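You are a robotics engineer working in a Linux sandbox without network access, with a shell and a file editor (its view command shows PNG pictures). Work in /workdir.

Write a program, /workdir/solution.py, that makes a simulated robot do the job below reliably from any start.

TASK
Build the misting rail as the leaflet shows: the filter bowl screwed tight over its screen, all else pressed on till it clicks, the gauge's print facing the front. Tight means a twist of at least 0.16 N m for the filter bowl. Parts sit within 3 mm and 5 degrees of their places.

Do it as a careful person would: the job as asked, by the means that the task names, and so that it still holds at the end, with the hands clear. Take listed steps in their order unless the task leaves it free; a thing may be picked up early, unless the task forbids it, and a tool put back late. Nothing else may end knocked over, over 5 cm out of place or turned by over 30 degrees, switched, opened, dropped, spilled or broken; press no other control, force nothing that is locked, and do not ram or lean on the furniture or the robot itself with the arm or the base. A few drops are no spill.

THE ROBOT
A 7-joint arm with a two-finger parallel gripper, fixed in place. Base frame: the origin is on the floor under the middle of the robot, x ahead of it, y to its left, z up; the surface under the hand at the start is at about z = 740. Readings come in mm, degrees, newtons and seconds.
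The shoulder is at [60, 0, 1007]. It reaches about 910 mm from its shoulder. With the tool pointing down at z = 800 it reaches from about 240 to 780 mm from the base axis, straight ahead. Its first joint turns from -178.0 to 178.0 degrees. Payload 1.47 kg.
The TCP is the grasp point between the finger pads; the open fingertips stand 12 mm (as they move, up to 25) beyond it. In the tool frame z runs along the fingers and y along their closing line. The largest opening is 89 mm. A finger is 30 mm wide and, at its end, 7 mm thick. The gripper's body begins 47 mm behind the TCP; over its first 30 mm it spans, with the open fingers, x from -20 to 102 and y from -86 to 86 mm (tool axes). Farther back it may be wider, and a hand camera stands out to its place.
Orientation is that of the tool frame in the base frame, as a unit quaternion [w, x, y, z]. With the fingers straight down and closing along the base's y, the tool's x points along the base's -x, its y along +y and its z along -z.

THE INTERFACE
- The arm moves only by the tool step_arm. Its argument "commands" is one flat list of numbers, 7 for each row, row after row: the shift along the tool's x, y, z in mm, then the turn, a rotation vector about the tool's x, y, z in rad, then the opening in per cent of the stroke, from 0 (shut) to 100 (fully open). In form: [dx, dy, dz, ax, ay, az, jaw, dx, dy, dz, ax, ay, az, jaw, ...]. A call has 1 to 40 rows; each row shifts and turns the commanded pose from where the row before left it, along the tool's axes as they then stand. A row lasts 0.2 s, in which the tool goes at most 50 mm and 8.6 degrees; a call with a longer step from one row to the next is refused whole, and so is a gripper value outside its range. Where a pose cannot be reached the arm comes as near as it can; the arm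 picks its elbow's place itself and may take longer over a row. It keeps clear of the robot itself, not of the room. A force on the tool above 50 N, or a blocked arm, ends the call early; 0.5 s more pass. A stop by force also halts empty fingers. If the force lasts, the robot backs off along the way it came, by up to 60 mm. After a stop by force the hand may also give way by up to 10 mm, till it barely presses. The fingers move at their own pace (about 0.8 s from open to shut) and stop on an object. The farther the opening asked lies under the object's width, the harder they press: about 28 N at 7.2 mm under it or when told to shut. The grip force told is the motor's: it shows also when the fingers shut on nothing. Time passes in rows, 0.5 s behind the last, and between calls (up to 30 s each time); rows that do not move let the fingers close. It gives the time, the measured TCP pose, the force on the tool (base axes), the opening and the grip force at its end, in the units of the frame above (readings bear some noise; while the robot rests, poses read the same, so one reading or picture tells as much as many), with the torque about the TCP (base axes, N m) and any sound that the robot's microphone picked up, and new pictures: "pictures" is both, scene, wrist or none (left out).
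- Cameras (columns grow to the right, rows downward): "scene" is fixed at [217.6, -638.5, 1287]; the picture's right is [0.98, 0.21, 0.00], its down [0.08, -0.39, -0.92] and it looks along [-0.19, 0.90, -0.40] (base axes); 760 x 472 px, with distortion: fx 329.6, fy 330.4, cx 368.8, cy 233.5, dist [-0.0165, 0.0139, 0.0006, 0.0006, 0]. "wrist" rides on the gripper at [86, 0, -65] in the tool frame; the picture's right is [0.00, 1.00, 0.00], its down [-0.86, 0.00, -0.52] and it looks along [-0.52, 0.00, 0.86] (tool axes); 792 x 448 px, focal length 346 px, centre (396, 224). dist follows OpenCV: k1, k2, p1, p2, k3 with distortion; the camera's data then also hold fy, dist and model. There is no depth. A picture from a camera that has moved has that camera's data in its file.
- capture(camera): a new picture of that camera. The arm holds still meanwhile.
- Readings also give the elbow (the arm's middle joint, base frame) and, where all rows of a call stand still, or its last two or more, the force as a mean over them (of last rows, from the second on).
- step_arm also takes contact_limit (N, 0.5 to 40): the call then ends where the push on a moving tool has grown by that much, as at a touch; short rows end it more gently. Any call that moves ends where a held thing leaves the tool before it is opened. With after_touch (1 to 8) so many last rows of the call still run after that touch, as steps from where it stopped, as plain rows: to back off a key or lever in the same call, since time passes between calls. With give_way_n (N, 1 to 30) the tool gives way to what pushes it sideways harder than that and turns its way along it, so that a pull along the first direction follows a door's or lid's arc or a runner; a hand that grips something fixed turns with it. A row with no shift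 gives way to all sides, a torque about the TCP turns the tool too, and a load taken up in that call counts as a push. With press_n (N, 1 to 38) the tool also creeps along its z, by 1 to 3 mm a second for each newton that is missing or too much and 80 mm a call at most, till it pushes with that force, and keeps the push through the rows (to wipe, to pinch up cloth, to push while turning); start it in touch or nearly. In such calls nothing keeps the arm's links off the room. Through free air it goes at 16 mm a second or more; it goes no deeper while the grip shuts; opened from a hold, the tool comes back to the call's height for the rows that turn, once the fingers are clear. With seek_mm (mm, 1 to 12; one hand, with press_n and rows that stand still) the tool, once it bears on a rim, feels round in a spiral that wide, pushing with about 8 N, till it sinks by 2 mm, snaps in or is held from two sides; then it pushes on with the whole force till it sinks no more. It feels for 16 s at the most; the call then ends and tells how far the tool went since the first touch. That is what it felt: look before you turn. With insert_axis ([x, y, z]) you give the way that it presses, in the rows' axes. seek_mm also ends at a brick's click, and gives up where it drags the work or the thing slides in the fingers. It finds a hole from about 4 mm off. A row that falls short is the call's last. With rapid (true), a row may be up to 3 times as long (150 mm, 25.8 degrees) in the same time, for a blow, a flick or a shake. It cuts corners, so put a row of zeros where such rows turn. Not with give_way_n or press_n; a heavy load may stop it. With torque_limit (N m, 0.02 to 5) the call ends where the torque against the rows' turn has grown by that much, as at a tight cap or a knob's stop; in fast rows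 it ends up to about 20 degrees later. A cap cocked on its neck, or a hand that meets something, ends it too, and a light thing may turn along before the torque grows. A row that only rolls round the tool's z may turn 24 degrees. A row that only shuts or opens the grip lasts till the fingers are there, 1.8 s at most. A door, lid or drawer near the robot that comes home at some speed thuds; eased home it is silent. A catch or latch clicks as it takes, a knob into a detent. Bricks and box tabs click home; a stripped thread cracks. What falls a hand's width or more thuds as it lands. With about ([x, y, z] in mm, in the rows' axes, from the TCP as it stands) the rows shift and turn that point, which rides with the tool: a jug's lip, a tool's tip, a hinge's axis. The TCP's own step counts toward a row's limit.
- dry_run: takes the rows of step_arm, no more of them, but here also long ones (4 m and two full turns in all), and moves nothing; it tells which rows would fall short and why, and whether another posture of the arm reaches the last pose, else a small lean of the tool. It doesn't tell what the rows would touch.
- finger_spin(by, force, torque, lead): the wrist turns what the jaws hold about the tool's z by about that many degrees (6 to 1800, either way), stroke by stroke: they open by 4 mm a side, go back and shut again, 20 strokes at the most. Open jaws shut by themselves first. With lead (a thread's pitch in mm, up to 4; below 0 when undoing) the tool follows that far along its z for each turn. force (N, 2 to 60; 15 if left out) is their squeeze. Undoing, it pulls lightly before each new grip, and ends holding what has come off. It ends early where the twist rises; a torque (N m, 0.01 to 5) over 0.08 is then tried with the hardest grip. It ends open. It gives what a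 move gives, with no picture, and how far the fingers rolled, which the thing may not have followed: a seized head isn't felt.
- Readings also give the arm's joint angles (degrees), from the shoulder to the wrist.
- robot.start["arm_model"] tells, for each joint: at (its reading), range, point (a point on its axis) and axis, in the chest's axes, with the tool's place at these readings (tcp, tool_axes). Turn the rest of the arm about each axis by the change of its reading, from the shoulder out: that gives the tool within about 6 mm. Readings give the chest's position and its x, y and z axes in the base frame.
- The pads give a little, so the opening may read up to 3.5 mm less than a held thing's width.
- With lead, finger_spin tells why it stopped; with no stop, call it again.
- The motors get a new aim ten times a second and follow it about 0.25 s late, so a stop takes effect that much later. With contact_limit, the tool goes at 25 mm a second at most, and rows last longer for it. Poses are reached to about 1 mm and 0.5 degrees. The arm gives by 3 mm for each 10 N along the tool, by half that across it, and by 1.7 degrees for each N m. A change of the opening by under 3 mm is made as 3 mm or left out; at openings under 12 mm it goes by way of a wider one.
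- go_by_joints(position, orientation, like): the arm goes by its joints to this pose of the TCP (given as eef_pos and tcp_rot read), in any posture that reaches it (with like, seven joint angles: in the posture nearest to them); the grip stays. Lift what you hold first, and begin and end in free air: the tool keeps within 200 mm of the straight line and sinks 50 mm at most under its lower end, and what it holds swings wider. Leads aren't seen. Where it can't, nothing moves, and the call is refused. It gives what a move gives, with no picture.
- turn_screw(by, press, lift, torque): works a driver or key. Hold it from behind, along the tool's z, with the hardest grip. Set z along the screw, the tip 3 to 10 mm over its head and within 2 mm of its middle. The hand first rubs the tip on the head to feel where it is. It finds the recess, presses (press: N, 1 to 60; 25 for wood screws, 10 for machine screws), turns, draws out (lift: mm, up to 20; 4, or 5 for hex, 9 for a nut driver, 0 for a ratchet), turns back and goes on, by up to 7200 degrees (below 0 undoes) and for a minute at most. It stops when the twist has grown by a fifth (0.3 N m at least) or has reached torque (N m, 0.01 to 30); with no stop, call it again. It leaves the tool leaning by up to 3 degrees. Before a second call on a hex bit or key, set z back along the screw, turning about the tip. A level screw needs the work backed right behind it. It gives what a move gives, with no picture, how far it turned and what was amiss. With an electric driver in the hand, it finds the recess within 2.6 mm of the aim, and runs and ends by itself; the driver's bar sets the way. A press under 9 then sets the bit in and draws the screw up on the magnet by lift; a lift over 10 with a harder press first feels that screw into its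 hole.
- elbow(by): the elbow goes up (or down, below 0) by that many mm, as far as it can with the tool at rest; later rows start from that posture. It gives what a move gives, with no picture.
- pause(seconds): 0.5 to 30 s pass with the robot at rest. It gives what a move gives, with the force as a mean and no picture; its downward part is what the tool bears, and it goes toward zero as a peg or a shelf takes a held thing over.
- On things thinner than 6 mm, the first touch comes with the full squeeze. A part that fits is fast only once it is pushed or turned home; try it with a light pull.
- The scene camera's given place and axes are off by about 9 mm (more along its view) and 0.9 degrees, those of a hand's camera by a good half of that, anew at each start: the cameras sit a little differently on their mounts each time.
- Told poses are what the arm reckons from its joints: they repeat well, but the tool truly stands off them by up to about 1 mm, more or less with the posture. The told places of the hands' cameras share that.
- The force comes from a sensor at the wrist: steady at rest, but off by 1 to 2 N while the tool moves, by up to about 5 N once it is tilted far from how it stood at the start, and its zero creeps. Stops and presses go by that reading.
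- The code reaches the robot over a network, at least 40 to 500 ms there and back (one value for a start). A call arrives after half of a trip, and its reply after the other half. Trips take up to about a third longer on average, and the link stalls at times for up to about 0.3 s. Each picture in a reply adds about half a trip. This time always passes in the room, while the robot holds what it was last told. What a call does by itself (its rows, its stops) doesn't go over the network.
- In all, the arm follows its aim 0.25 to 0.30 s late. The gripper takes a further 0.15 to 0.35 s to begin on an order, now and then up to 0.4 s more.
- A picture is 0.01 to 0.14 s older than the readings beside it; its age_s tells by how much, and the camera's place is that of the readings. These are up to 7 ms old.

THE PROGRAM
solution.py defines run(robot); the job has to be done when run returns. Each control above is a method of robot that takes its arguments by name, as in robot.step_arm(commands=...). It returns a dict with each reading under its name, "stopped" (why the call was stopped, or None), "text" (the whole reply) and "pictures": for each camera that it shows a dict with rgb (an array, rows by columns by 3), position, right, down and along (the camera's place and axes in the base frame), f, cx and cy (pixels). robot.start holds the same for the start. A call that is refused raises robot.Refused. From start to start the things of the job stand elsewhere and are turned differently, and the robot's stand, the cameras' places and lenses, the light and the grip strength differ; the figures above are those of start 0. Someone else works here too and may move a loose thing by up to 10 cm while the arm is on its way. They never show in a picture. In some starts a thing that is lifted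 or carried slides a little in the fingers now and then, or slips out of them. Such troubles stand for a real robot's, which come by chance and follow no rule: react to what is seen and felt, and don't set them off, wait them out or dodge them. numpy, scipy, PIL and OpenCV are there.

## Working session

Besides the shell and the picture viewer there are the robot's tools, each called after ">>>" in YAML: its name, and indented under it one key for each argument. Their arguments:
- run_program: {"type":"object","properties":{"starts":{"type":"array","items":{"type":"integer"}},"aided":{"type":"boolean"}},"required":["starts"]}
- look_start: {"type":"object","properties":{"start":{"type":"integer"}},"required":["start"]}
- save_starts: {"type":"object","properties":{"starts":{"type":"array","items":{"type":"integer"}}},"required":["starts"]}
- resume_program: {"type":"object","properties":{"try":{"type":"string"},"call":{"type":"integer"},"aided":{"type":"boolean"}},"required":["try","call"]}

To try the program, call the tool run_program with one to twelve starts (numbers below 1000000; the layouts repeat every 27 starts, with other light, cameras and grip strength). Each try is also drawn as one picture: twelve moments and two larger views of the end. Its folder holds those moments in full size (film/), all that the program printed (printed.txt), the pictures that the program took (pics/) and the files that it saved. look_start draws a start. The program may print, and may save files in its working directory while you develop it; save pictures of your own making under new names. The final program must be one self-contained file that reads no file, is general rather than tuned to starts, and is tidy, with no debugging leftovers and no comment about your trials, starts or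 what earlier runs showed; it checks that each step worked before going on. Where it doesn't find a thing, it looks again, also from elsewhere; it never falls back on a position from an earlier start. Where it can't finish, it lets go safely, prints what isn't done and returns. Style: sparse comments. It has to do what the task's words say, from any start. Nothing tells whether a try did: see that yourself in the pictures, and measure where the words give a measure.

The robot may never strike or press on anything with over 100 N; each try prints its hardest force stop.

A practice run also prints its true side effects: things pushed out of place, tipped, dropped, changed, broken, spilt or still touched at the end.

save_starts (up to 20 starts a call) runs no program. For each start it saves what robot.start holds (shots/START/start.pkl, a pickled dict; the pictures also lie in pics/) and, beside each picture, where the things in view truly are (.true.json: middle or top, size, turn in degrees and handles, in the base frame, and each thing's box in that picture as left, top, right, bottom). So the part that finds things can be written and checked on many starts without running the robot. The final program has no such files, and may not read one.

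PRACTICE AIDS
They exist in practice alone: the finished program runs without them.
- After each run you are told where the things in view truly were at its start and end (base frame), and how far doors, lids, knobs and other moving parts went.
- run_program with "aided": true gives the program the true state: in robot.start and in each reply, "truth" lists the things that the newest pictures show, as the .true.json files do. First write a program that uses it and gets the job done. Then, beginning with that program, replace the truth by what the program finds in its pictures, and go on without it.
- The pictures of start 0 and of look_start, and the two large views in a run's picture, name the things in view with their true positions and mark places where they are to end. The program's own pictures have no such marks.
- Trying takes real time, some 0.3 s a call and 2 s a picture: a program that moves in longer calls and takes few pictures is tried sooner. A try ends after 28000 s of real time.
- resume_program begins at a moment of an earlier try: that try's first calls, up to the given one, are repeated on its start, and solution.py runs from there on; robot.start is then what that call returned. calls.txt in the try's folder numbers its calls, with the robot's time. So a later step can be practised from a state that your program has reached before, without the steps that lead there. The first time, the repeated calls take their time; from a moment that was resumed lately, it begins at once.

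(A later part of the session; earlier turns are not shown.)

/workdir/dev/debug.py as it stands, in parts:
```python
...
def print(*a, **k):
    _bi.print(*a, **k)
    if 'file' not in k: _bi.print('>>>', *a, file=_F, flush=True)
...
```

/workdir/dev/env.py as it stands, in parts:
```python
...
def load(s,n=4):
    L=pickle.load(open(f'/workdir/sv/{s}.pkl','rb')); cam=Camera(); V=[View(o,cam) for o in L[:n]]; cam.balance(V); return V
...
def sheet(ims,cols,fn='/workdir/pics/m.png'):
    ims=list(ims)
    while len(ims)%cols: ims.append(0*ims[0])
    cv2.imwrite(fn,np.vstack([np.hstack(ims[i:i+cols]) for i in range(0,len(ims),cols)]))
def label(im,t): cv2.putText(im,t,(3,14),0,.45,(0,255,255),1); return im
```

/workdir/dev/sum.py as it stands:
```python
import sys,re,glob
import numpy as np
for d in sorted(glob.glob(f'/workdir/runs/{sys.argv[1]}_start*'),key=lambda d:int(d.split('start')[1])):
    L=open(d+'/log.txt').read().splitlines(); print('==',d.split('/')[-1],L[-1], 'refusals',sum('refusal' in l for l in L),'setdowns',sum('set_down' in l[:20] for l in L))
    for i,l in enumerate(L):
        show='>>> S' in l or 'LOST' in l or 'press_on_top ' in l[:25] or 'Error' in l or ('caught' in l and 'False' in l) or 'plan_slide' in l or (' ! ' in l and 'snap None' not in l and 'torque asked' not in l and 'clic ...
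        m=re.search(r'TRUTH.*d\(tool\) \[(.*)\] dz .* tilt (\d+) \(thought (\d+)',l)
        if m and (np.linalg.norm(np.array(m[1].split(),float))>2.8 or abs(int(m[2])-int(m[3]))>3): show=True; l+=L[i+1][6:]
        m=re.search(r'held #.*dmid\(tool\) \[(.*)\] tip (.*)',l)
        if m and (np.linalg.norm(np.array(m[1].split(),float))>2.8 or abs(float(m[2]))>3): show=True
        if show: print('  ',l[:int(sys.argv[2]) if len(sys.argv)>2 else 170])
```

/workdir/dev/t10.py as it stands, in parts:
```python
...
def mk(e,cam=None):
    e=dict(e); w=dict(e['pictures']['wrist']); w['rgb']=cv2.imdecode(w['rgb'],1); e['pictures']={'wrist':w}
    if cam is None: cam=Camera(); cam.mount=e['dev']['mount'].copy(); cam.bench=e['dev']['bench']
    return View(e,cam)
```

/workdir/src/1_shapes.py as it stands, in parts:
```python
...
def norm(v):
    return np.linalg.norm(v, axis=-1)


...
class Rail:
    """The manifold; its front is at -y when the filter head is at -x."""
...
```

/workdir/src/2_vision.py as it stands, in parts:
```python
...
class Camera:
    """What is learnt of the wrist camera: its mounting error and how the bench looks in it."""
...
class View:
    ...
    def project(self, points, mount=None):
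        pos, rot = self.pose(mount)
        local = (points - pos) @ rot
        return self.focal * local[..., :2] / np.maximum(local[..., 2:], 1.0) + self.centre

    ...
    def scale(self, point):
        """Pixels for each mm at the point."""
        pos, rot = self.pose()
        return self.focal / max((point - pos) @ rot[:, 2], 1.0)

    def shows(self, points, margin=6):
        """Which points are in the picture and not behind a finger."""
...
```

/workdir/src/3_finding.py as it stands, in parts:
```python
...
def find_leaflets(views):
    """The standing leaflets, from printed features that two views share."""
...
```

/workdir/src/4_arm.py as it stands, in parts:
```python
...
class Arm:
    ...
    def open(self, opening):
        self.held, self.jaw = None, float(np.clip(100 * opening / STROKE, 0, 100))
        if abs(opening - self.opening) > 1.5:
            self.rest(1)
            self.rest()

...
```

```bash
cd /workdir && python3 dev/sum.py 058 170; ls runs/058_start273 runs/058_start273/film | head -50
```

```text
== 058_start273 [1062] END done 12 cpu 68 refusals 1 setdowns 2
== 058_start274 [889] END done 12 cpu 72 refusals 2 setdowns 0
== 058_start275 [1113] END done 12 cpu 108 refusals 2 setdowns 3
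   [610]    ! None the held thing left the tool; the commanded pose is now the measured one
   [610]   LOST long riser from [527.2 272.8 906.4] at [565.5 271.4 908.1] ['run', 'build', 'next_step', 'fit', 'carry', 'travel', 'swing'] er_width: 0.0 | grasp_force: 20.6
   >>> Setback: the long riser left the fingers.
   [854] caught  -> False z 840.2 
== 058_start276 [1165] END done 12 cpu 99 refusals 4 setdowns 2
   [105] plan_slide (696.00) -> ([-10. -10.   0.] () .)  
   >>> Setback: the filter screen is not where it was seen.
   [816]    ! thud stopped in row 4: the held thing left the tool; the commanded pose is now the measured one
   [816]   LOST orange nozzle from [557.4 118.5 875.6] at [589.3 137.1 897.8] ['travel', 'swing', '_g', 'glide', 'send', '_c', 'call'] , -24.4] | elbow: [142.9, 22.0, 1292.0
   >>> Setback: the orange nozzle left the fingers.
   [900]   held #62 n1 m0.61 dmid(tool) [-1.5  0.6 -1. ] tip -3.5
== 058_start277 [1055] END done 12 cpu 73 refusals 2 setdowns 2
== 058_start278 [990] END done 12 cpu 73 refusals 2 setdowns 3
   [179]   held #24 n1 m0.61 dmid(tool) [-2.  -0.4  4.2] tip -9.6
   [182]   held #25 n2 m0.62 dmid(tool) [-1.8 -0.4  4.3] tip -9.2
   [882]   held #54 n1 m0.61 dmid(tool) [-2.1 -0.6 -2.1] tip -0.0
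   [886]   held #55 n2 m0.61 dmid(tool) [-2.2 -0.4 -2.1] tip -0.0
== 058_start279 [970] END done 12 cpu 78 refusals 1 setdowns 2
   [100] plan_slide (696.00) -> ([-25.   5.   0.] () .)  
runs/058_start273:
L.pkl
calls.txt
film
film.png
log.txt
pics
printed.txt
solution.py

runs/058_start273/film:
00_0s.png
01_35s.png
02_64s.png
03_119s.png
04_149s.png
05_210s.png
06_334s.png
07_462s.png
08_570s.png
09_784s.png
10_919s.png
11_1062s.png
```

View /workdir/runs/058_start273/film.png

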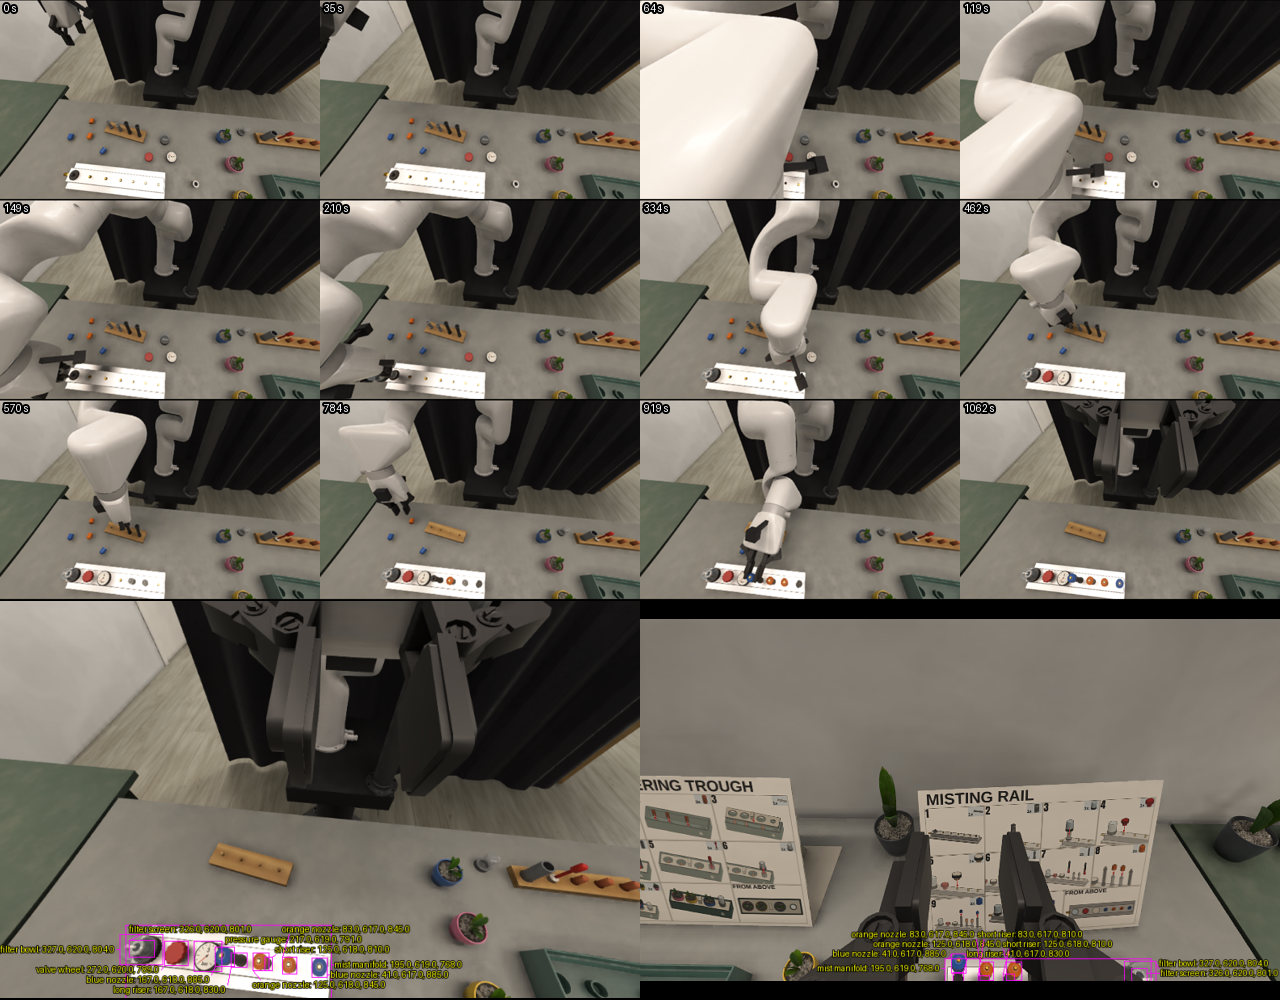

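```bash
cd /workdir && cat dev/t10.py | head -40; cat dev/env.py; cat dev/debug.py | head -120; ls runs | tail -50; df -h /workdir | tail -1
```

```text
exec(open('/workdir/dev/env.py').read())
def mk(e,cam=None):
    e=dict(e); w=dict(e['pictures']['wrist']); w['rgb']=cv2.imdecode(w['rgb'],1); e['pictures']={'wrist':w}
    if cam is None: cam=Camera(); cam.mount=e['dev']['mount'].copy(); cam.bench=e['dev']['bench']
    return View(e,cam)
import glob,pickle,sys,time
for f in sorted(glob.glob('/workdir/src/*.py')): exec(compile(open(f).read(),f,'exec'))
np.set_printoptions(precision=2,suppress=True,linewidth=200)
TR=pickle.load(open('/workdir/sv/truth.pkl','rb'))
def load(s,n=4):
    L=pickle.load(open(f'/workdir/sv/{s}.pkl','rb')); cam=Camera(); V=[View(o,cam) for o in L[:n]]; cam.balance(V); return V
def tpart(t):
    ax=UP if t.get('tilt',0)<45 else heading(t['yaw'])
    return resting(t['name'],np.array(t['centre']),ax,PEG_FOOT if 'riser' in t['name'] and t['centre'][2]>780 else BENCH)
def trail(s):
    m=[t for t in TR[s] if t['name']=='mist manifold'][0]; c=np.array(m['centre'])+3.2*heading(m['yaw']); return Rail(c[0],c[1],m['yaw'])
def crop(v,parts,centre=None,sz=100,sc=3,pts=None):
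    c=v.project(parts[0].middle if centre is None else centre)
    M=np.array([[sc,0,sc*(sz/2-c[0])],[0,sc,sc*(sz/2-c[1])]])
    im=cv2.warpAffine((255*(v.rgb[...,::-1]/255.)**.8).astype(np.uint8),M,(int(sz*sc),int(sz*sc)),flags=cv2.INTER_CUBIC)
    P=[p.foot+outline(v,p)[0]@p.rot.T for p in parts]+([pts] if pts is not None else [])
    for X in P:
        for p in v.project(X)@M[:,:2].T+M[:,2]: cv2.circle(im,(int(p[0]*8),int(p[1]*8)),5,(0,255,0),-1,cv2.LINE_AA,3)
    return im
def sheet(ims,cols,fn='/workdir/pics/m.png'):
    ims=list(ims)
    while len(ims)%cols: ims.append(0*ims[0])
    cv2.imwrite(fn,np.vstack([np.hstack(ims[i:i+cols]) for i in range(0,len(ims),cols)]))
def label(im,t): cv2.putText(im,t,(3,14),0,.45,(0,255,255),1); return im


import pickle as _pk, time as _tm, traceback as _tb
np.set_printoptions(precision=1, suppress=True, linewidth=200)
_LOG, _J = [], []
_F = open('log.txt', 'w')
def _say(*a): print(f"[{_J[0].arm.clock:.0f}]", *a, flush=True, file=_F)
import builtins as _bi
def print(*a, **k):
    _bi.print(*a, **k)
    if 'file' not in k: _bi.print('>>>', *a, file=_F, flush=True)
def _fmt(x):
    if isinstance(x, Part): return f"{x.kind}@{x.foot.round(1)}" + ('' if x.axis[2] > .9999 else f"/{x.axis.round(2).tolist()}")
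    if isinstance(x, Hold): return f"hold({'skew ' if x.skew else ''}{x.lean:.0f},w{x.width:.0f},c{x.cost:.1f})"
    if isinstance(x, (tuple, list)): return '(' + ' '.join(_fmt(y) for y in x) + ')'
    if isinstance(x, np.ndarray): return str(x.round(1)) if x.ndim == 1 and len(x) < 4 else '.'
    if isinstance(x, (float, np.floating)): return f"{x:.2f}"
    return str(x) if isinstance(x, (int, str, bool, np.bool_)) or x is None else '.'
_note = Arm.note
def _n(self, reply):
    self.clock = reply['clock']
    if _J and (reply.get('heard') or (reply.get('stopped') and 'changed by as much' not in reply['stopped'])): _say('   !', reply.get('heard'), reply.get('stopped'))
    if _J and self.held and reply['gripper_width'] < self.held_width - 6:
        _say('  LOST', self.held.kind, 'from', self.pos, 'at', np.array(reply['eef_pos']), [f.name for f in _tb.extract_stack()[-8:-1]], reply['text'][-300:].replace('\n', ' | '))
    return _note(self, reply)
Arm.note = _n
_rest = Arm.rest
def _r(self, rows=2, **o):
    reply = _rest(self, rows, **o)
    if o.get('pictures'):
        e = {k: v for k, v in reply.items() if k != 'text'}; e['pictures'] = {'wrist': dict(reply['pictures']['wrist'])}
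        e['pictures']['wrist']['rgb'] = cv2.imencode('.png', reply['pictures']['wrist']['rgb'])[1]
        h = self.held; b = _J[0].bench
        e['dev'] = dict(held=h and (h.kind, h.foot, h.rot), mount=self.camera.mount.copy(), bench=self.camera.bench, done=b.done, rail=b.rail and b.rail.pose,
                        loose=[(p.kind, p.foot, p.rot) for p in b.loose], who=[f.name for f in _tb.extract_stack()[-7:-1]])
        _LOG.append(e); self.npic = len(_LOG) - 1
        if h and reply.get('truth'):
            w = h.carried(self.pos, self.rot); T = reply['truth']; T = T['things'] if isinstance(T, dict) else T
            T = [t for t in T if t['name'] == h.kind]
            if T:
                t = min(T, key=lambda t: norm(np.array(t['centre']) - w.middle)); d = np.array(t['centre']) - w.middle
                _say(f"  TRUTH #{self.npic} {h.kind} d(tool) {d @ self.rot} dz {d[2]:.1f} tilt {t['tilt']} (thought {np.degrees(np.arccos(np.clip(w.axis[2], -1, 1))):.0f}) lean {Hold(h, 0).lean:.0f}")
    return reply
Arm.rest = _r
def _trace(cls, name, args=True, after=None):
    f = getattr(cls, name) if cls else globals()[name]
    def g(*a, **k):
        t = _tm.process_time(); r = f(*a, **k); t = _tm.process_time() - t
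        _say(name, _fmt(a[1:] if cls else a) if args else '', '->', _fmt(r), after(*a) if after else '', f"{t:.0f}s" if t > 2 else ''); return r
    setattr(cls, name, g) if cls else globals().__setitem__(name, g)
_trace(Job, 'survey', after=lambda j: f"rail {j.bench.rail.pose} mount {j.arm.camera.mount} lf {len(j.bench.leaflets)//2} spots {len(j.bench.spots)} missing {j.bench.missing()}")
_trace(Bench, 'plan'); _trace(Bench, 'plan_drag'); _trace(Job, 'touch'); _trace(Bench, 'plan_slide'); _trace(Job, 'locate_rail', after=lambda j: j.bench.rail.pose)
_trace(Bench, 'adopt', False, after=lambda b, *a: b.missing()); _trace(Job, 'examine', after=lambda *a: f'#{_J[0].arm.npic}')
_trace(None, 'sight', False, after=lambda *a: f"#{_J[0].arm.npic}")
_sh = sight_held
def sight_held(views, held):
    r = _sh(views, held); view = views[0]
    _say(f"  held #{_J[0].arm.npic} n{len(views)} m{rate([view], r.carried(view.tool_pos, view.tool_rot)):.2f} dmid(tool) {r.middle - held.middle} tip {Hold(r, 0).lean - Hold(held, 0).lean:.1f}"); return r
_rd = read_dial
def read_dial(views, g, **k):
    r = _rd(views, g, **k); _say(f"  dial {bearing(r.rot[:, 0]):.1f} (was {bearing(g.rot[:, 0]):.1f})"); return r
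_trace(Job, 'sight_support', False); _trace(Job, 'press_on_top', False); _trace(Job, 'screw_tight', False, after=lambda j, *a: j.arm.pos[2] - LIFT)
_trace(Job, 'set_down', False, after=lambda j, *a: _fmt(j.bench.loose[-1]))
_shut = Arm.shut
def _s(self): _shut(self); _say('  shut', self.opening)
Arm.shut = _s
_feel = Arm.feel
def _f(self, pos, *a, **k):
    r = _feel(self, pos, *a, **k)
    if r or norm(self.pos - pos) > 1.5 or self.held: _say('  feel', r, 'left', self.pos - pos, 'F', self.force)
    return r
Arm.feel = _f
_bear = Arm.bear
def _b(self, force, zero, *a):
    p, t = self.pos, self.clock; _bear(self, force, zero, *a)
    _say(f'  bear {force}: moved', self.pos - p, 'F', self.force - zero, f'{self.clock - t:.0f}s')
Arm.bear = _b
_trace(Job, 'caught', False, after=lambda j, *a: f"z {j.arm.held.carried(j.arm.pos, j.arm.rot).foot[2]:.1f}"); _trace(Job, 'put_back')
_seat = Job.seat_held
def _sd(self, seat, *a):
    r = _seat(self, seat, *a); self.aimed = seat; return r
Job.seat_held = _sd
_lg = Job.let_go
def _l(self, zero):
    a = self.arm; _bear(a, .5, zero)
    if getattr(self, 'aimed', None) and a.held:
        d = a.held.carried(a.pos, a.rot).foot - self.aimed.foot; lv = np.cross(a.rot[:, 1], UP)
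        _say(f"  LANDED {a.held.kind} lean {Hold(a.held, 0).lean:.0f} err x {d @ lv:.1f} y {d @ a.rot[:, 1]:.1f} z {d[2]:.1f}"); self.aimed = None
    _lg(self, zero)
Job.let_go = _l
_call = Arm.call
def _c(self, control, **a):
    z = self.pos[2]; r = _call(self, control, **a)
    if control == 'finger_spin': _say('  spin', a, f'z {z:.1f} -> {self.pos[2]:.1f}', {k: v for k, v in r.items() if k not in ('text', 'joint angles', 'chest axes', 'chest position', 'elbow', 'eef_pos', 'tcp_rot', 'truth', 'pictures', 'clock')})
    return r
Arm.call = _c
_ph = Job.press_home
def _p(self, zero, force, depth):
    _say(f'  press from depth allowance {depth:.1f}'); return _ph(self, zero, force, depth)
Job.press_home = _p
_gl = Arm.glide
def _g(self, pos, rot=None, stride=15.0):
    return _gl(self, pos, rot, stride)
Arm.glide = _g
_init = Job.__init__
class _R:
    def __init__(s, robot): s._r = robot; s.n = 0
    def __getattr__(s, name):
        f = getattr(s._r, name)
        if name in ('start', 'Refused'): return f
        def g(**k):
            s.n += 1
            if s.n > 2500: raise KeyboardInterrupt
            try: return f(**k)
            except s._r.Refused as e:
                _say('  refusal', name, str(e)[:300], _J[0].arm.joints, np.array(k.get('like', 0))); raise
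        return g
def _i(self, robot): _init(self, _R(robot)); _J[:] = [self]; _LOG.clear()
Job.__init__ = _i
_run = run
051_start229
052_start231
052_start232
052_start233
052_start234
052_start236
052_start237
052_start238
053_start239
053_start240
053_start241
053_start242
053_start243
053_start244
053_start245
054_start246
054_start247
054_start248
054_start249
054_start250
054_start251
054_start252
055_start253
055_start254
055_start255
055_start256
055_start257
055_start258
055_start259
056_start259
056_start260
056_start261
056_start262
056_start263
056_start264
056_start265
057_start266
057_start267
057_start268
057_start269
057_start270
057_start271
057_start272
058_start273
058_start274
058_start275
058_start276
058_start277
058_start278
058_start279
/dev/vda        252G   17G   65G  21% /
```

```bash
cd /workdir && cat > dev/t30.py <<'EOF'
exec(open('/workdir/dev/t10.py').read())
import os
runs=sorted(glob.glob('/workdir/runs/05[5-8]_start*'))
ims=[]
for r in runs[1:]:
    L=pickle.load(open(r+'/L.pkl','rb'))
    cam=Camera(); cam.mount=L[-1]['dev']['mount']; cam.bench=L[-1]['dev']['bench']
    V=[mk(e,cam) for e in L[:13]]
    lf=find_leaflets(V)[::2]
    rail=Rail(*L[-1]['dev']['rail'])
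    if not lf: print(r,'no leaflet'); continue
    l=min(lf,key=lambda b:norm(b.origin-rail.origin))
    X,Z=np.meshgrid(np.arange(0,215,.7),np.arange(185,0,-.7))
    P=l.origin+np.stack([X,0*X,Z],-1)@l.rot.T
    v=max(V,key=lambda v:v.shows(P[::8,::8]).mean()*1000+v.scale(P[100,150])*100)
    g=np.float32(v.project(P))
    im=cv2.remap(v.rgb[...,::-1].copy(),g[...,0],g[...,1],cv2.INTER_CUBIC)
    im=np.uint8(np.clip(im*(230/np.percentile(im,85,axis=(0,1))),0,255))
    ims.append(label(im,r[-3:]))
sheet(ims,6)
EOF
timeout 550 python3 dev/t30.py
```

```text
/workdir/runs/055_start259 no leaflet
```

View /workdir/pics/m.png

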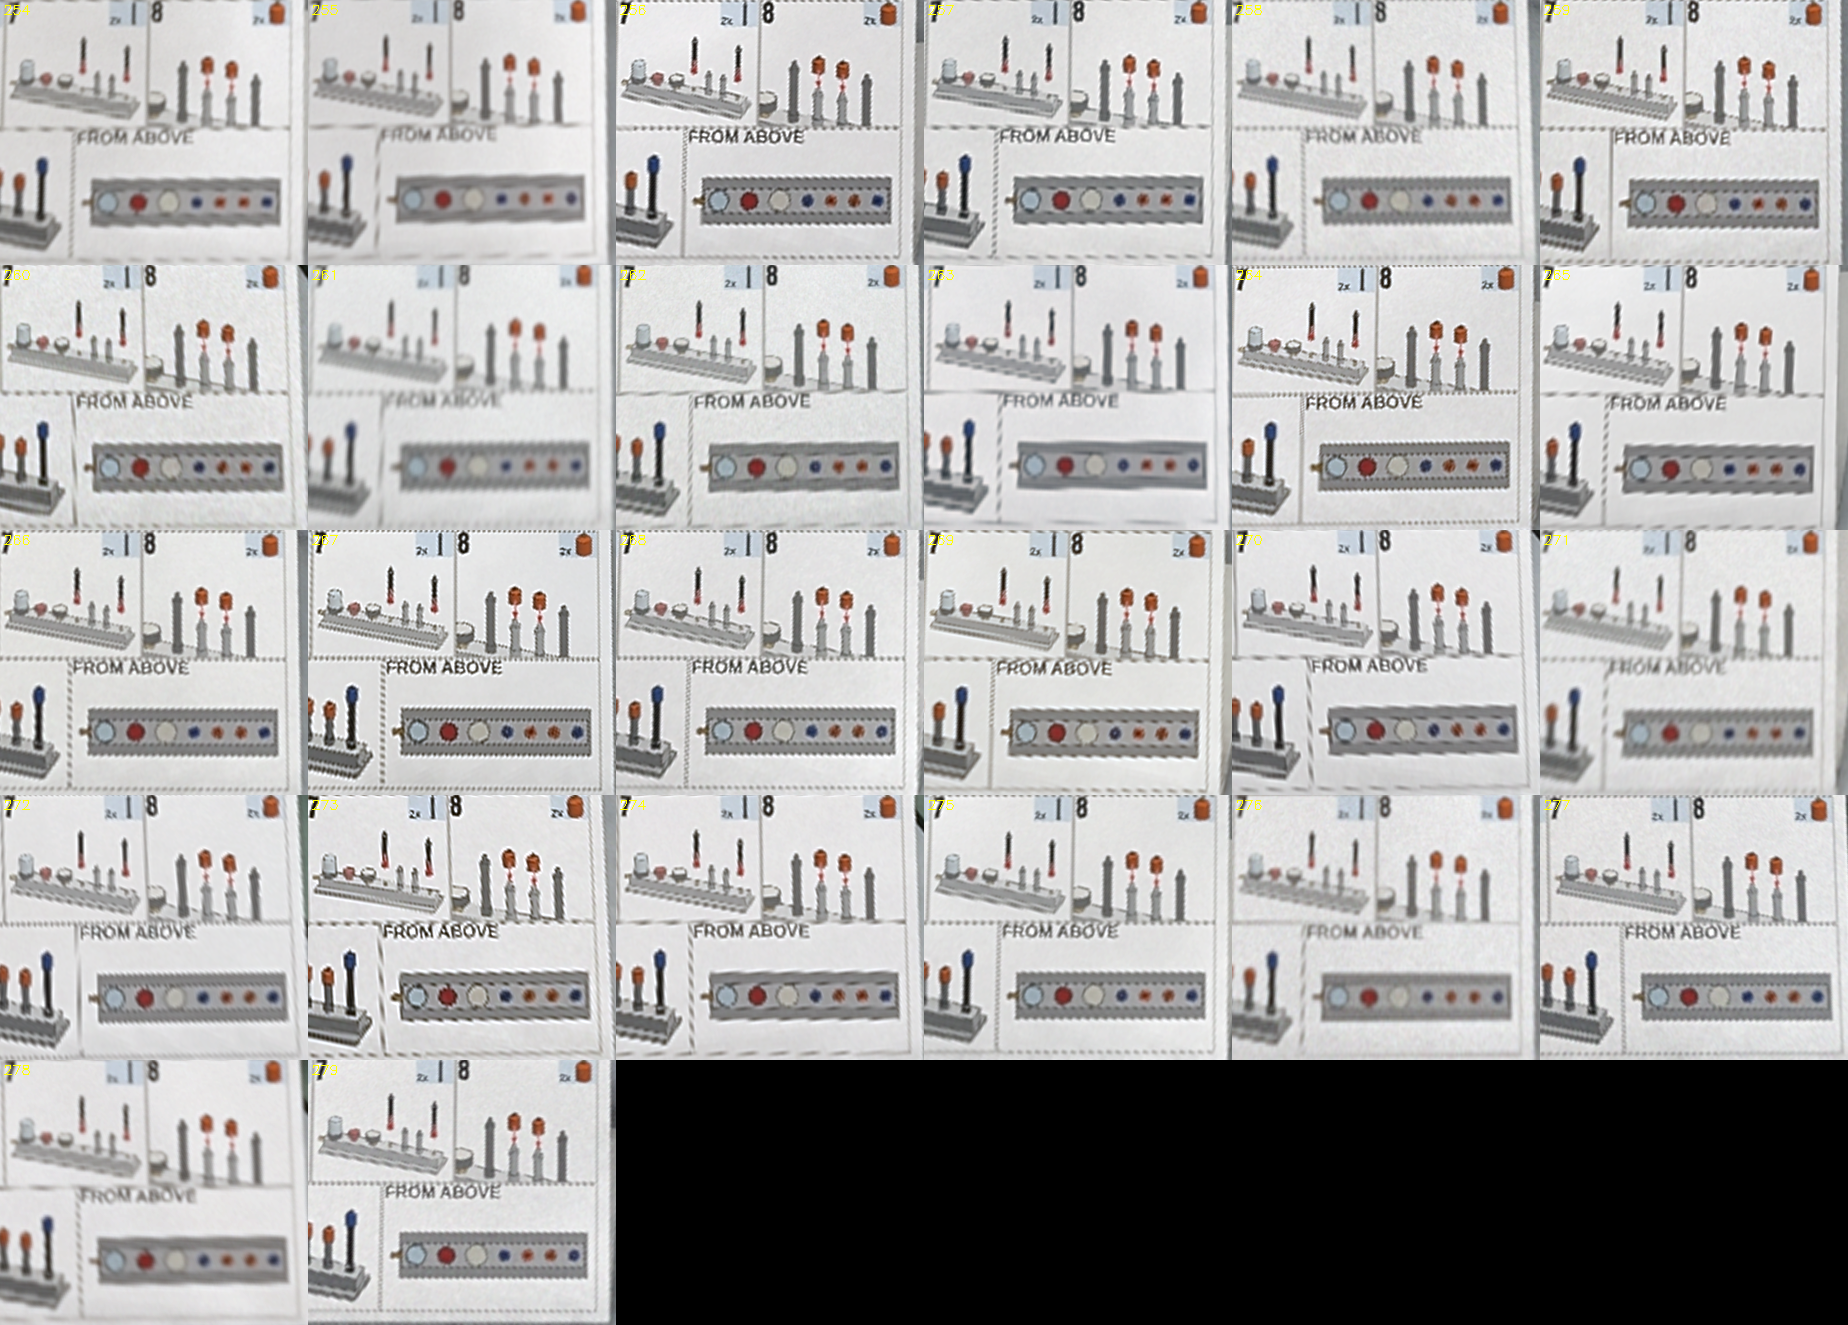

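```bash
cd /workdir && ls -la pics | head -60; ls; ls start0 start0/pics; cat start0/pics/000_scene.json | head -60
```

```text
total 15308
drwxr-xr-x  2 agent agent    4096 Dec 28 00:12 .
drwxr-xr-x 11 agent agent    4096 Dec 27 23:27 ..
-rw-r--r--  1 agent agent 1523774 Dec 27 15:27 l006.png
-rw-r--r--  1 agent agent 1537229 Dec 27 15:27 l008.png
-rw-r--r--  1 agent agent 1512876 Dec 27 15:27 l011.png
-rw-r--r--  1 agent agent 1567532 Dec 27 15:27 l013.png
-rw-r--r--  1 agent agent 3629700 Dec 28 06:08 m.png
-rw-r--r--  1 agent agent  880008 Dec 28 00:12 m1.png
-rw-r--r--  1 agent agent 2986675 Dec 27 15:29 m2.png
-rw-r--r--  1 agent agent 1301189 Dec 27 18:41 n.png
-rw-r--r--  1 agent agent  705645 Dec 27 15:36 n0.png
bak
dev
pics
runs
shots
solution.py
src
start0
sv
start0:
pics

start0/pics:
000_scene.json
000_scene.png
000_wrist.json
000_wrist.png
{"position": [217.6, -638.5, 1287.0], "right": [0.9786, 0.2056, 0.0], "down": [0.0817, -0.3887, -0.9177], "along": [-0.1887, 0.8981, -0.3972], "f": 329.6, "cx": 368.8, "cy": 233.5, "fy": 330.4, "dist": [-0.0165, 0.0139, 0.0006, 0.0006, 0], "model": "radial", "age_s": 0.018}
```

View /workdir/pics/l008.png

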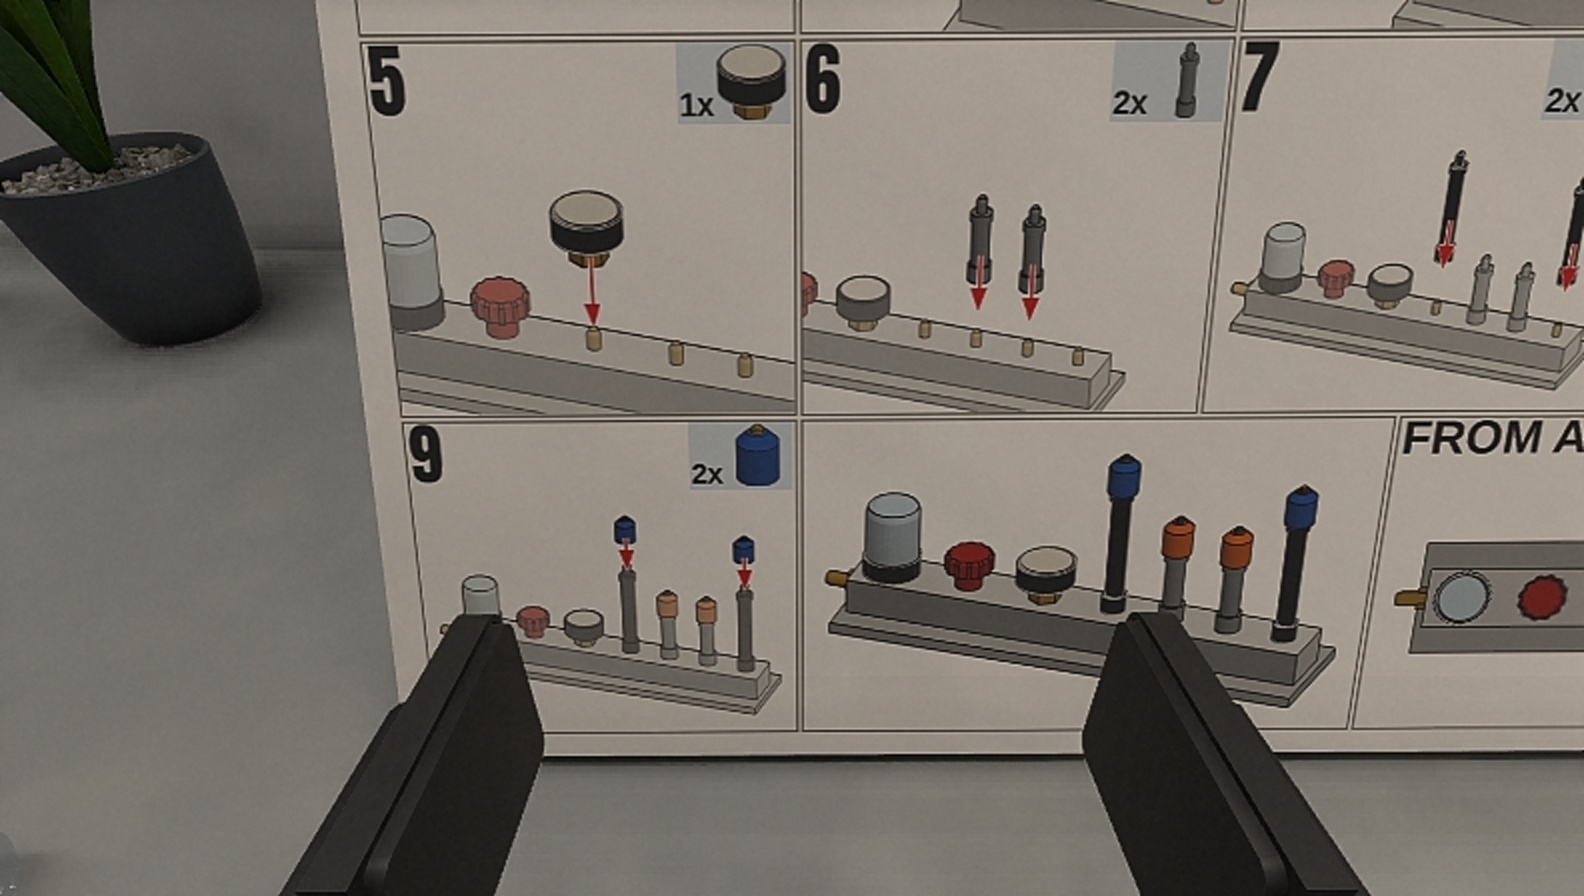

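View /workdir/start0/pics/000_scene.png

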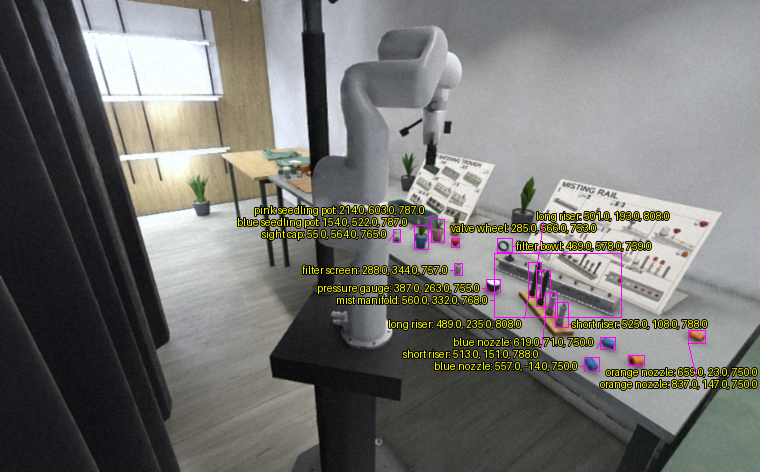

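>>> run_program:
  starts: [280,281,282,283,284,285,286]

```text
start 280: the program ran to its end; ended at 1009 s after 567 calls; force stops 0; side effects: none; picture: runs/059_start280/film.png
truly, at the start (base frame, mm): mist manifold middle [757.0, 119.0, 768.0], turned -79.0 degrees; filter screen middle [577.0, 408.0, 757.0], turned 154.0 degrees; filter bowl middle [732.0, 355.0, 759.0], turned 28.0 degrees; valve wheel middle [639.0, 342.0, 753.0], turned 73.0 degrees; pressure gauge middle [588.0, 270.0, 755.0], turned 31.0 degrees; long riser middle [611.0, 117.0, 808.0], turned -87.0 degrees; blue nozzle middle [860.0, -111.0, 750.0], turned 179.0 degrees; short riser middle [617.0, -15.0, 788.0], turned -87.0 degrees; orange nozzle middle [629.0, -116.0, 750.0], turned -148.0 degrees; short riser middle [615.0, 29.0, 788.0], turned -87.0 degrees; orange nozzle middle [540.0, -25.0, 750.0], turned -44.0 degrees; long riser middle [613.0, 73.0, 808.0], turned -87.0 degrees; blue nozzle middle [711.0, -100.0, 750.0], turned 35.0 degrees; peg strip middle [614.0, 51.0, 753.0], turned -87.0 degrees
truly, at the end (base frame, mm): mist manifold middle [706.0, 121.0, 768.0], turned -79.0 degrees; filter screen middle [680.0, 250.0, 801.0], turned 127.0 degrees; filter bowl middle [681.0, 250.0, 804.0], turned 127.0 degrees; valve wheel middle [692.0, 196.0, 789.0], turned 84.0 degrees; pressure gauge middle [702.0, 142.0, 791.0], turned -79.0 degrees; long riser middle [736.0, -30.0, 830.0], turned -107.0 degrees; blue nozzle middle [736.0, -30.0, 885.0], turned -110.0 degrees; short riser middle [720.0, 52.0, 810.0], turned -79.0 degrees; orange nozzle middle [728.0, 11.0, 845.0], turned -168.0 degrees; short riser middle [728.0, 11.0, 810.0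], turned -116.0 degrees; orange nozzle middle [720.0, 52.0, 845.0], turned -179.0 degrees; long riser middle [712.0, 93.0, 830.0], turned -86.0 degrees; blue nozzle middle [712.0, 93.0, 885.0], turned 140.0 degrees
The misting rail is built.

start 281: the program ran to its end; ended at 1231 s after 663 calls; force stops 0; side effects: none; picture: runs/059_start281/film.png
truly, at the start (base frame, mm): mist manifold middle [704.0, 225.0, 768.0], turned -90.0 degrees; filter screen middle [555.0, 351.0, 757.0], turned -143.0 degrees; filter bowl middle [746.0, 513.0, 759.0], turned 144.0 degrees; valve wheel middle [476.0, 528.0, 753.0], turned 25.0 degrees; pressure gauge middle [509.0, 416.0, 755.0], turned -135.0 degrees; long riser middle [517.0, 253.0, 808.0], turned -80.0 degrees; blue nozzle middle [440.0, -33.0, 750.0], turned -139.0 degrees; short riser middle [541.0, 123.0, 788.0], turned -80.0 degrees; orange nozzle middle [640.0, -39.0, 750.0], turned -104.0 degrees; short riser middle [533.0, 167.0, 788.0], turned -80.0 degrees; orange nozzle middle [455.0, 158.0, 750.0], turned 106.0 degrees; long riser middle [525.0, 210.0, 808.0], turned -80.0 degrees; blue nozzle middle [598.0, 198.0, 750.0], turned -95.0 degrees
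truly, at the end (base frame, mm): mist manifold middle [674.0, 199.0, 768.0], turned -89.0 degrees; filter screen middle [672.0, 331.0, 801.0], turned -152.0 degrees; filter bowl middle [673.0, 331.0, 804.0], turned -89.0 degrees; valve wheel middle [673.0, 276.0, 789.0], turned -5.0 degrees; pressure gauge middle [674.0, 221.0, 791.0], turned -89.0 degrees; long riser middle [675.0, 171.0, 830.0], turned -88.0 degrees; blue nozzle middle [675.0, 171.0, 885.0], turned 62.0 degrees; short riser middle [675.0, 129.0, 810.0], turned -80.0 degrees; orange nozzle middle [675.0, 129.0, 845.0], turned -179.0 degrees; short riser middle [675.0, 87.0, 810.0], turned -86.0 degrees; orange nozzle middle [675.0, 87.0, 845.0], turned -117.0 degrees; long riser middle [676.0, 45.0, 830.0], turned -98.0 degrees; blue nozzle middle [676.0, 45.0, 885.0], turned 178.0 degrees
Setback: the filter bowl left the fingers.
Setback: the blue nozzle is not where it was seen.
The misting rail is built.

start 282: the program ran to its end; ended at 1157 s after 637 calls; force stops 0; side effects: none; picture: runs/059_start282/film.png
truly, at the start (base frame, mm): mist manifold middle [671.0, 325.0, 768.0], turned -83.0 degrees; filter screen middle [414.0, 510.0, 757.0], turned 158.0 degrees; filter bowl middle [594.0, 602.0, 759.0], turned 20.0 degrees; valve wheel middle [553.0, 444.0, 753.0], turned -168.0 degrees; pressure gauge middle [490.0, 515.0, 755.0], turned -161.0 degrees; long riser middle [428.0, 368.0, 808.0], turned -102.0 degrees; blue nozzle middle [490.0, 232.0, 750.0], turned 91.0 degrees; short riser middle [401.0, 239.0, 788.0], turned -102.0 degrees; orange nozzle middle [542.0, 249.0, 750.0], turned 32.0 degrees; short riser middle [410.0, 282.0, 788.0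], turned -102.0 degrees; orange nozzle middle [582.0, -9.0, 750.0], turned 94.0 degrees; long riser middle [419.0, 325.0, 808.0], turned -102.0 degrees; blue nozzle middle [501.0, 4.0, 750.0], turned -105.0 degrees; peg strip middle [414.0, 303.0, 753.0], turned -102.0 degrees
truly, at the end (base frame, mm): mist manifold middle [643.0, 279.0, 768.0], turned -82.0 degrees; filter screen middle [626.0, 410.0, 801.0], turned 137.0 degrees; filter bowl middle [626.0, 410.0, 804.0], turned -155.0 degrees; valve wheel middle [633.0, 356.0, 789.0], turned 130.0 degrees; pressure gauge middle [640.0, 301.0, 791.0], turned -82.0 degrees; long riser middle [664.0, 127.0, 830.0], turned -135.0 degrees; blue nozzle middle [647.0, 252.0, 885.0], turned -163.0 degrees; short riser middle [653.0, 210.0, 810.0], turned -113.0 degrees; orange nozzle middle [658.0, 168.0, 845.0], turned -49.0 degrees; short riser middle [658.0, 168.0, 810.0], turned -72.0 degrees; orange nozzle middle [653.0, 210.0, 845.0], turned -166.0 degrees; long riser middle [647.0, 252.0, 830.0], turned -115.0 degrees; blue nozzle middle [663.0, 127.0, 885.0], turned -172.0 degrees
The misting rail is built.

start 283: the program ran to its end; ended at 952 s after 561 calls; force stops 0; side effects: none; picture: runs/059_start283/film.png
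truly, at the start (base frame, mm): mist manifold middle [728.0, 108.0, 768.0], turned -86.0 degrees; filter screen middle [625.0, 455.0, 757.0], turned -82.0 degrees; filter bowl middle [682.0, 614.0, 767.0], turned -89.0 degrees; valve wheel middle [672.0, 474.0, 753.0], turned 165.0 degrees; pressure gauge middle [522.0, 548.0, 755.0], turned 20.0 degrees; long riser middle [616.0, 339.0, 808.0], turned -127.0 degrees; blue nozzle middle [570.0, 83.0, 750.0], turned -112.0 degrees; short riser middle [537.0, 234.0, 788.0], turned -127.0 degrees; orange nozzle middle [530.0, 155.0, 750.0], turned 109.0 degrees; short riser middle [564.0, 269.0, 788.0], turned -127.0 degrees; orange nozzle middle [521.0, 66.0, 750.0], turned 92.0 degrees; long riser middle [590.0, 304.0, 808.0], turned -127.0 degrees; blue nozzle middle [606.0, 24.0, 750.0], turned 3.0 degrees
truly, at the end (base frame, mm): mist manifold middle [728.0, 108.0, 768.0], turned -86.0 degrees; filter screen middle [717.0, 240.0, 801.0], turned -90.0 degrees; filter bowl middle [718.0, 240.0, 804.0], turned 2.0 degrees; valve wheel middle [722.0, 185.0, 789.0], turned -171.0 degrees; pressure gauge middle [726.0, 130.0, 791.0], turned -86.0 degrees; long riser middle [730.0, 81.0, 830.0], turned -154.0 degrees; blue nozzle middle [739.0, -45.0, 885.0], turned -90.0 degrees; short riser middle [733.0, 39.0, 810.0], turned -151.0 degrees; orange nozzle middle [733.0, 39.0, 845.0], turned -172.0 degrees; short riser middle [736.0, -3.0, 810.0], turned -83.0 degrees; orange nozzle middle [736.0, -3.0, 845.0], turned -175.0 degrees; long riser middle [739.0, -45.0, 830.0], turned -163.0 degrees; blue nozzle middle [730.0, 81.0, 885.0], turned -144.0 degrees
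Setback: the blue nozzle is not where it was seen.
The misting rail is built.

start 284: the program ran to its end; ended at 1360 s after 655 calls; force stops 0; side effects: none; picture: runs/059_start284/film.png
truly, at the start (base frame, mm): mist manifold middle [704.0, 158.0, 768.0], turned -94.0 degrees; filter screen middle [623.0, 333.0, 757.0], turned -24.0 degrees; filter bowl middle [644.0, 419.0, 759.0], turned 78.0 degrees; valve wheel middle [582.0, 151.0, 753.0], turned 158.0 degrees; pressure gauge middle [521.0, 266.0, 755.0], turned -22.0 degrees; long riser middle [513.0, 176.0, 808.0], turned -89.0 degrees; blue nozzle middle [591.0, 17.0, 750.0], turned 103.0 degrees; short riser middle [515.0, 44.0, 788.0], turned -89.0 degrees; orange nozzle middle [508.0, -156.0, 750.0], turned 128.0 degrees; short riser middle [515.0, 88.0, 788.0], turned -89.0 degrees; orange nozzle middle [497.0, -105.0, 750.0], turned -85.0 degrees; long riser middle [514.0, 132.0, 808.0], turned -89.0 degrees; blue nozzle middle [440.0, 33.0, 750.0], turned -168.0 degrees; peg strip middle [514.0, 110.0, 753.0], turned -89.0 degrees
truly, at the end (base frame, mm): mist manifold middle [691.0, 153.0, 768.0], turned -94.0 degrees; filter screen middle [699.0, 284.0, 801.0], turned -27.0 degrees; filter bowl middle [700.0, 284.0, 804.0], turned -43.0 degrees; valve wheel middle [696.0, 229.0, 789.0], turned 74.0 degrees; pressure gauge middle [693.0, 175.0, 791.0], turned -94.0 degrees; long riser middle [689.0, 125.0, 830.0], turned -101.0 degrees; blue nozzle middle [689.0, 125.0, 885.0], turned -163.0 degrees; short riser middle [687.0, 83.0, 810.0], turned -83.0 degrees; orange nozzle middle [687.0, 83.0, 845.0], turned -172.0 degrees; short riser middle [684.0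, 41.0, 810.0], turned -112.0 degrees; orange nozzle middle [684.0, 41.0, 845.0], turned -91.0 degrees; long riser middle [681.0, -1.0, 830.0], turned -102.0 degrees; blue nozzle middle [681.0, -1.0, 885.0], turned -83.0 degrees
Setback: the filter bowl is not where it was seen.
The misting rail is built.

start 285: the program ran to its end; ended at 884 s after 479 calls; force stops 0; side effects: none; picture: runs/059_start285/film.png
truly, at the start (base frame, mm): mist manifold middle [666.0, 78.0, 768.0], turned 97.0 degrees; filter screen middle [662.0, 475.0, 757.0], turned 73.0 degrees; filter bowl middle [601.0, 431.0, 767.0], turned -84.0 degrees; valve wheel middle [698.0, 354.0, 753.0], turned -119.0 degrees; pressure gauge middle [613.0, 355.0, 755.0], turned 42.0 degrees; long riser middle [465.0, 215.0, 808.0], turned -92.0 degrees; blue nozzle middle [523.0, 269.0, 750.0], turned 27.0 degrees; short riser middle [460.0, 83.0, 788.0], turned -92.0 degrees; orange nozzle middle [485.0, -53.0, 750.0], turned 172.0 degrees; short riser middle [462.0, 127.0, 788.0], turned -92.0 degrees; orange nozzle middle [417.0, -8.0, 750.0], turned -77.0 degrees; long riser middle [463.0, 171.0, 808.0], turned -92.0 degrees; blue nozzle middle [576.0, 196.0, 750.0], turned 99.0 degrees; peg strip middle [462.0, 149.0, 753.0], turned -92.0 degrees; blue seedling pot middle [478.0, 660.0, 787.0], turned 9.0 degrees
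truly, at the end (base frame, mm): mist manifold middle [666.0, 79.0, 768.0], turned 97.0 degrees; filter screen middle [681.0, -53.0, 801.0], turned 28.0 degrees; filter bowl middle [681.0, -53.0, 804.0], turned -124.0 degrees; valve wheel middle [675.0, 2.0, 789.0], turned 158.0 degrees; pressure gauge middle [668.0, 57.0, 791.0], turned 96.0 degrees; long riser middle [662.0, 106.0, 830.0], turned -116.0 degrees; blue nozzle middle [662.0, 106.0, 885.0], turned -174.0 degrees; short riser middle [657.0, 148.0, 810.0], turned -85.0 degrees; orange nozzle middle [657.0, 148.0, 845.0], turned 175.0 degrees; short riser middle [652.0, 190.0, 810.0], turned -105.0 degrees; orange nozzle middle [652.0, 190.0, 845.0], turned -174.0 degrees; long riser middle [647.0, 231.0, 830.0], turned -94.0 degrees; blue nozzle middle [648.0, 231.0, 885.0], turned 128.0 degrees
The misting rail is built.

start 286: the program ran to its end; ended at 959 s after 482 calls; force stops 0; side effects: none; picture: runs/059_start286/film.png
truly, at the start (base frame, mm): mist manifold middle [608.0, 194.0, 768.0], turned -102.0 degrees; filter screen middle [405.0, 380.0, 757.0], turned -87.0 degrees; filter bowl middle [601.0, 456.0, 767.0], turned -117.0 degrees; valve wheel middle [446.0, 208.0, 753.0], turned 57.0 degrees; pressure gauge middle [466.0, 352.0, 755.0], turned 126.0 degrees; long riser middle [411.0, 119.0, 808.0], turned -96.0 degrees; blue nozzle middle [595.0, -78.0, 750.0], turned 67.0 degrees; short riser middle [397.0, -12.0, 788.0], turned -96.0 degrees; orange nozzle middle [470.0, -11.0, 750.0], turned 114.0 degrees; short riser middle [402.0, 31.0, 788.0], turned -96.0 degrees; orange nozzle middle [471.0, -127.0, 750.0], turned -31.0 degrees; long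 riser middle [407.0, 75.0, 808.0], turned -96.0 degrees; blue nozzle middle [453.0, -75.0, 750.0], turned 162.0 degrees; peg strip middle [404.0, 53.0, 753.0], turned -96.0 degrees; blue seedling pot middle [428.0, 610.0, 787.0], turned 9.0 degrees; pink seedling pot middle [528.0, 625.0, 787.0], turned -9.0 degrees
truly, at the end (base frame, mm): mist manifold middle [607.0, 194.0, 768.0], turned -102.0 degrees; filter screen middle [634.0, 323.0, 801.0], turned -108.0 degrees; filter bowl middle [635.0, 323.0, 804.0], turned -125.0 degrees; valve wheel middle [624.0, 270.0, 789.0], turned 35.0 degrees; pressure gauge middle [612.0, 216.0, 791.0], turned -102.0 degrees; long riser middle [602.0, 167.0, 830.0], turned -99.0 degrees; blue nozzle middle [602.0, 167.0, 885.0], turned 107.0 degrees; orange nozzle middle [593.0, 126.0, 845.0], turned 175.0 degrees; long riser middle [575.0, 44.0, 830.0], turned -105.0 degrees; blue nozzle middle [575.0, 44.0, 885.0], turned 128.0 degrees; peg strip middle [404.0, 53.0, 753.0], turned -96.0 degrees
Setback: the blue nozzle is not where it was seen.
The misting rail is built.
```

```bash
cd /workdir && python3 dev/sum.py 059 170; python3 -c "
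import cv2,glob
f=sorted(glob.glob('runs/059_start286/film/*'))[-1]; print(f, cv2.imread(f).shape)
im=cv2.imread('runs/059_start286/film.png'); cv2.imwrite('pics/m.png', im[600:])"
```

```text
== 059_start280 [1009] END done 12 cpu 80 refusals 2 setdowns 2
   [106] plan_slide (696.00) -> ([-55.  10.   0.] () .)  
== 059_start281 [1231] END done 12 cpu 114 refusals 3 setdowns 4
   [111] plan_slide (696.00) -> ([-30. -35.   0.] () .)  
   [280]    ! None the held thing left the tool; the commanded pose is now the measured one
   [280]   LOST filter bowl from [542.3  15.5 812.1] at [557.5  12.9 913.1] ['build', 'next_step', 'g', 'set_down', 'carry', 'travel', 'swing'] grasp_force: 2.3 | joint angl
   >>> Setback: the filter bowl left the fingers.
   [1006]   held #60 n1 m0.40 dmid(tool) [-3.5  0.5 -3.9] tip -1.2
   [1009]   held #61 n2 m0.40 dmid(tool) [-3.6  0.4 -3.8] tip -1.2
   >>> Setback: the blue nozzle is not where it was seen.
== 059_start282 [1157] END done 12 cpu 87 refusals 4 setdowns 3
   [143] plan_slide (696.00) -> ([-25. -60.   0.] () .)  
   [961]   held #68 n1 m0.43 dmid(tool) [-2.   1.1 -1.8] tip -0.0
   [965]   held #69 n2 m0.42 dmid(tool) [-2.   1.  -1.8] tip -0.0
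== 059_start283 [952] END done 12 cpu 78 refusals 1 setdowns 2
   >>> Setback: the blue nozzle is not where it was seen.
== 059_start284 [1360] END done 12 cpu 195 refusals 5 setdowns 2
   [117] plan_slide (696.00) -> ([-15. -10.   0.] () .)  
   >>> Setback: the filter bowl is not where it was seen.
== 059_start285 [884] END done 12 cpu 71 refusals 2 setdowns 0
== 059_start286 [959] END done 12 cpu 75 refusals 2 setdowns 0
   >>> Setback: the blue nozzle is not where it was seen.
runs/059_start286/film/11_959s.png (400, 640, 3)
```

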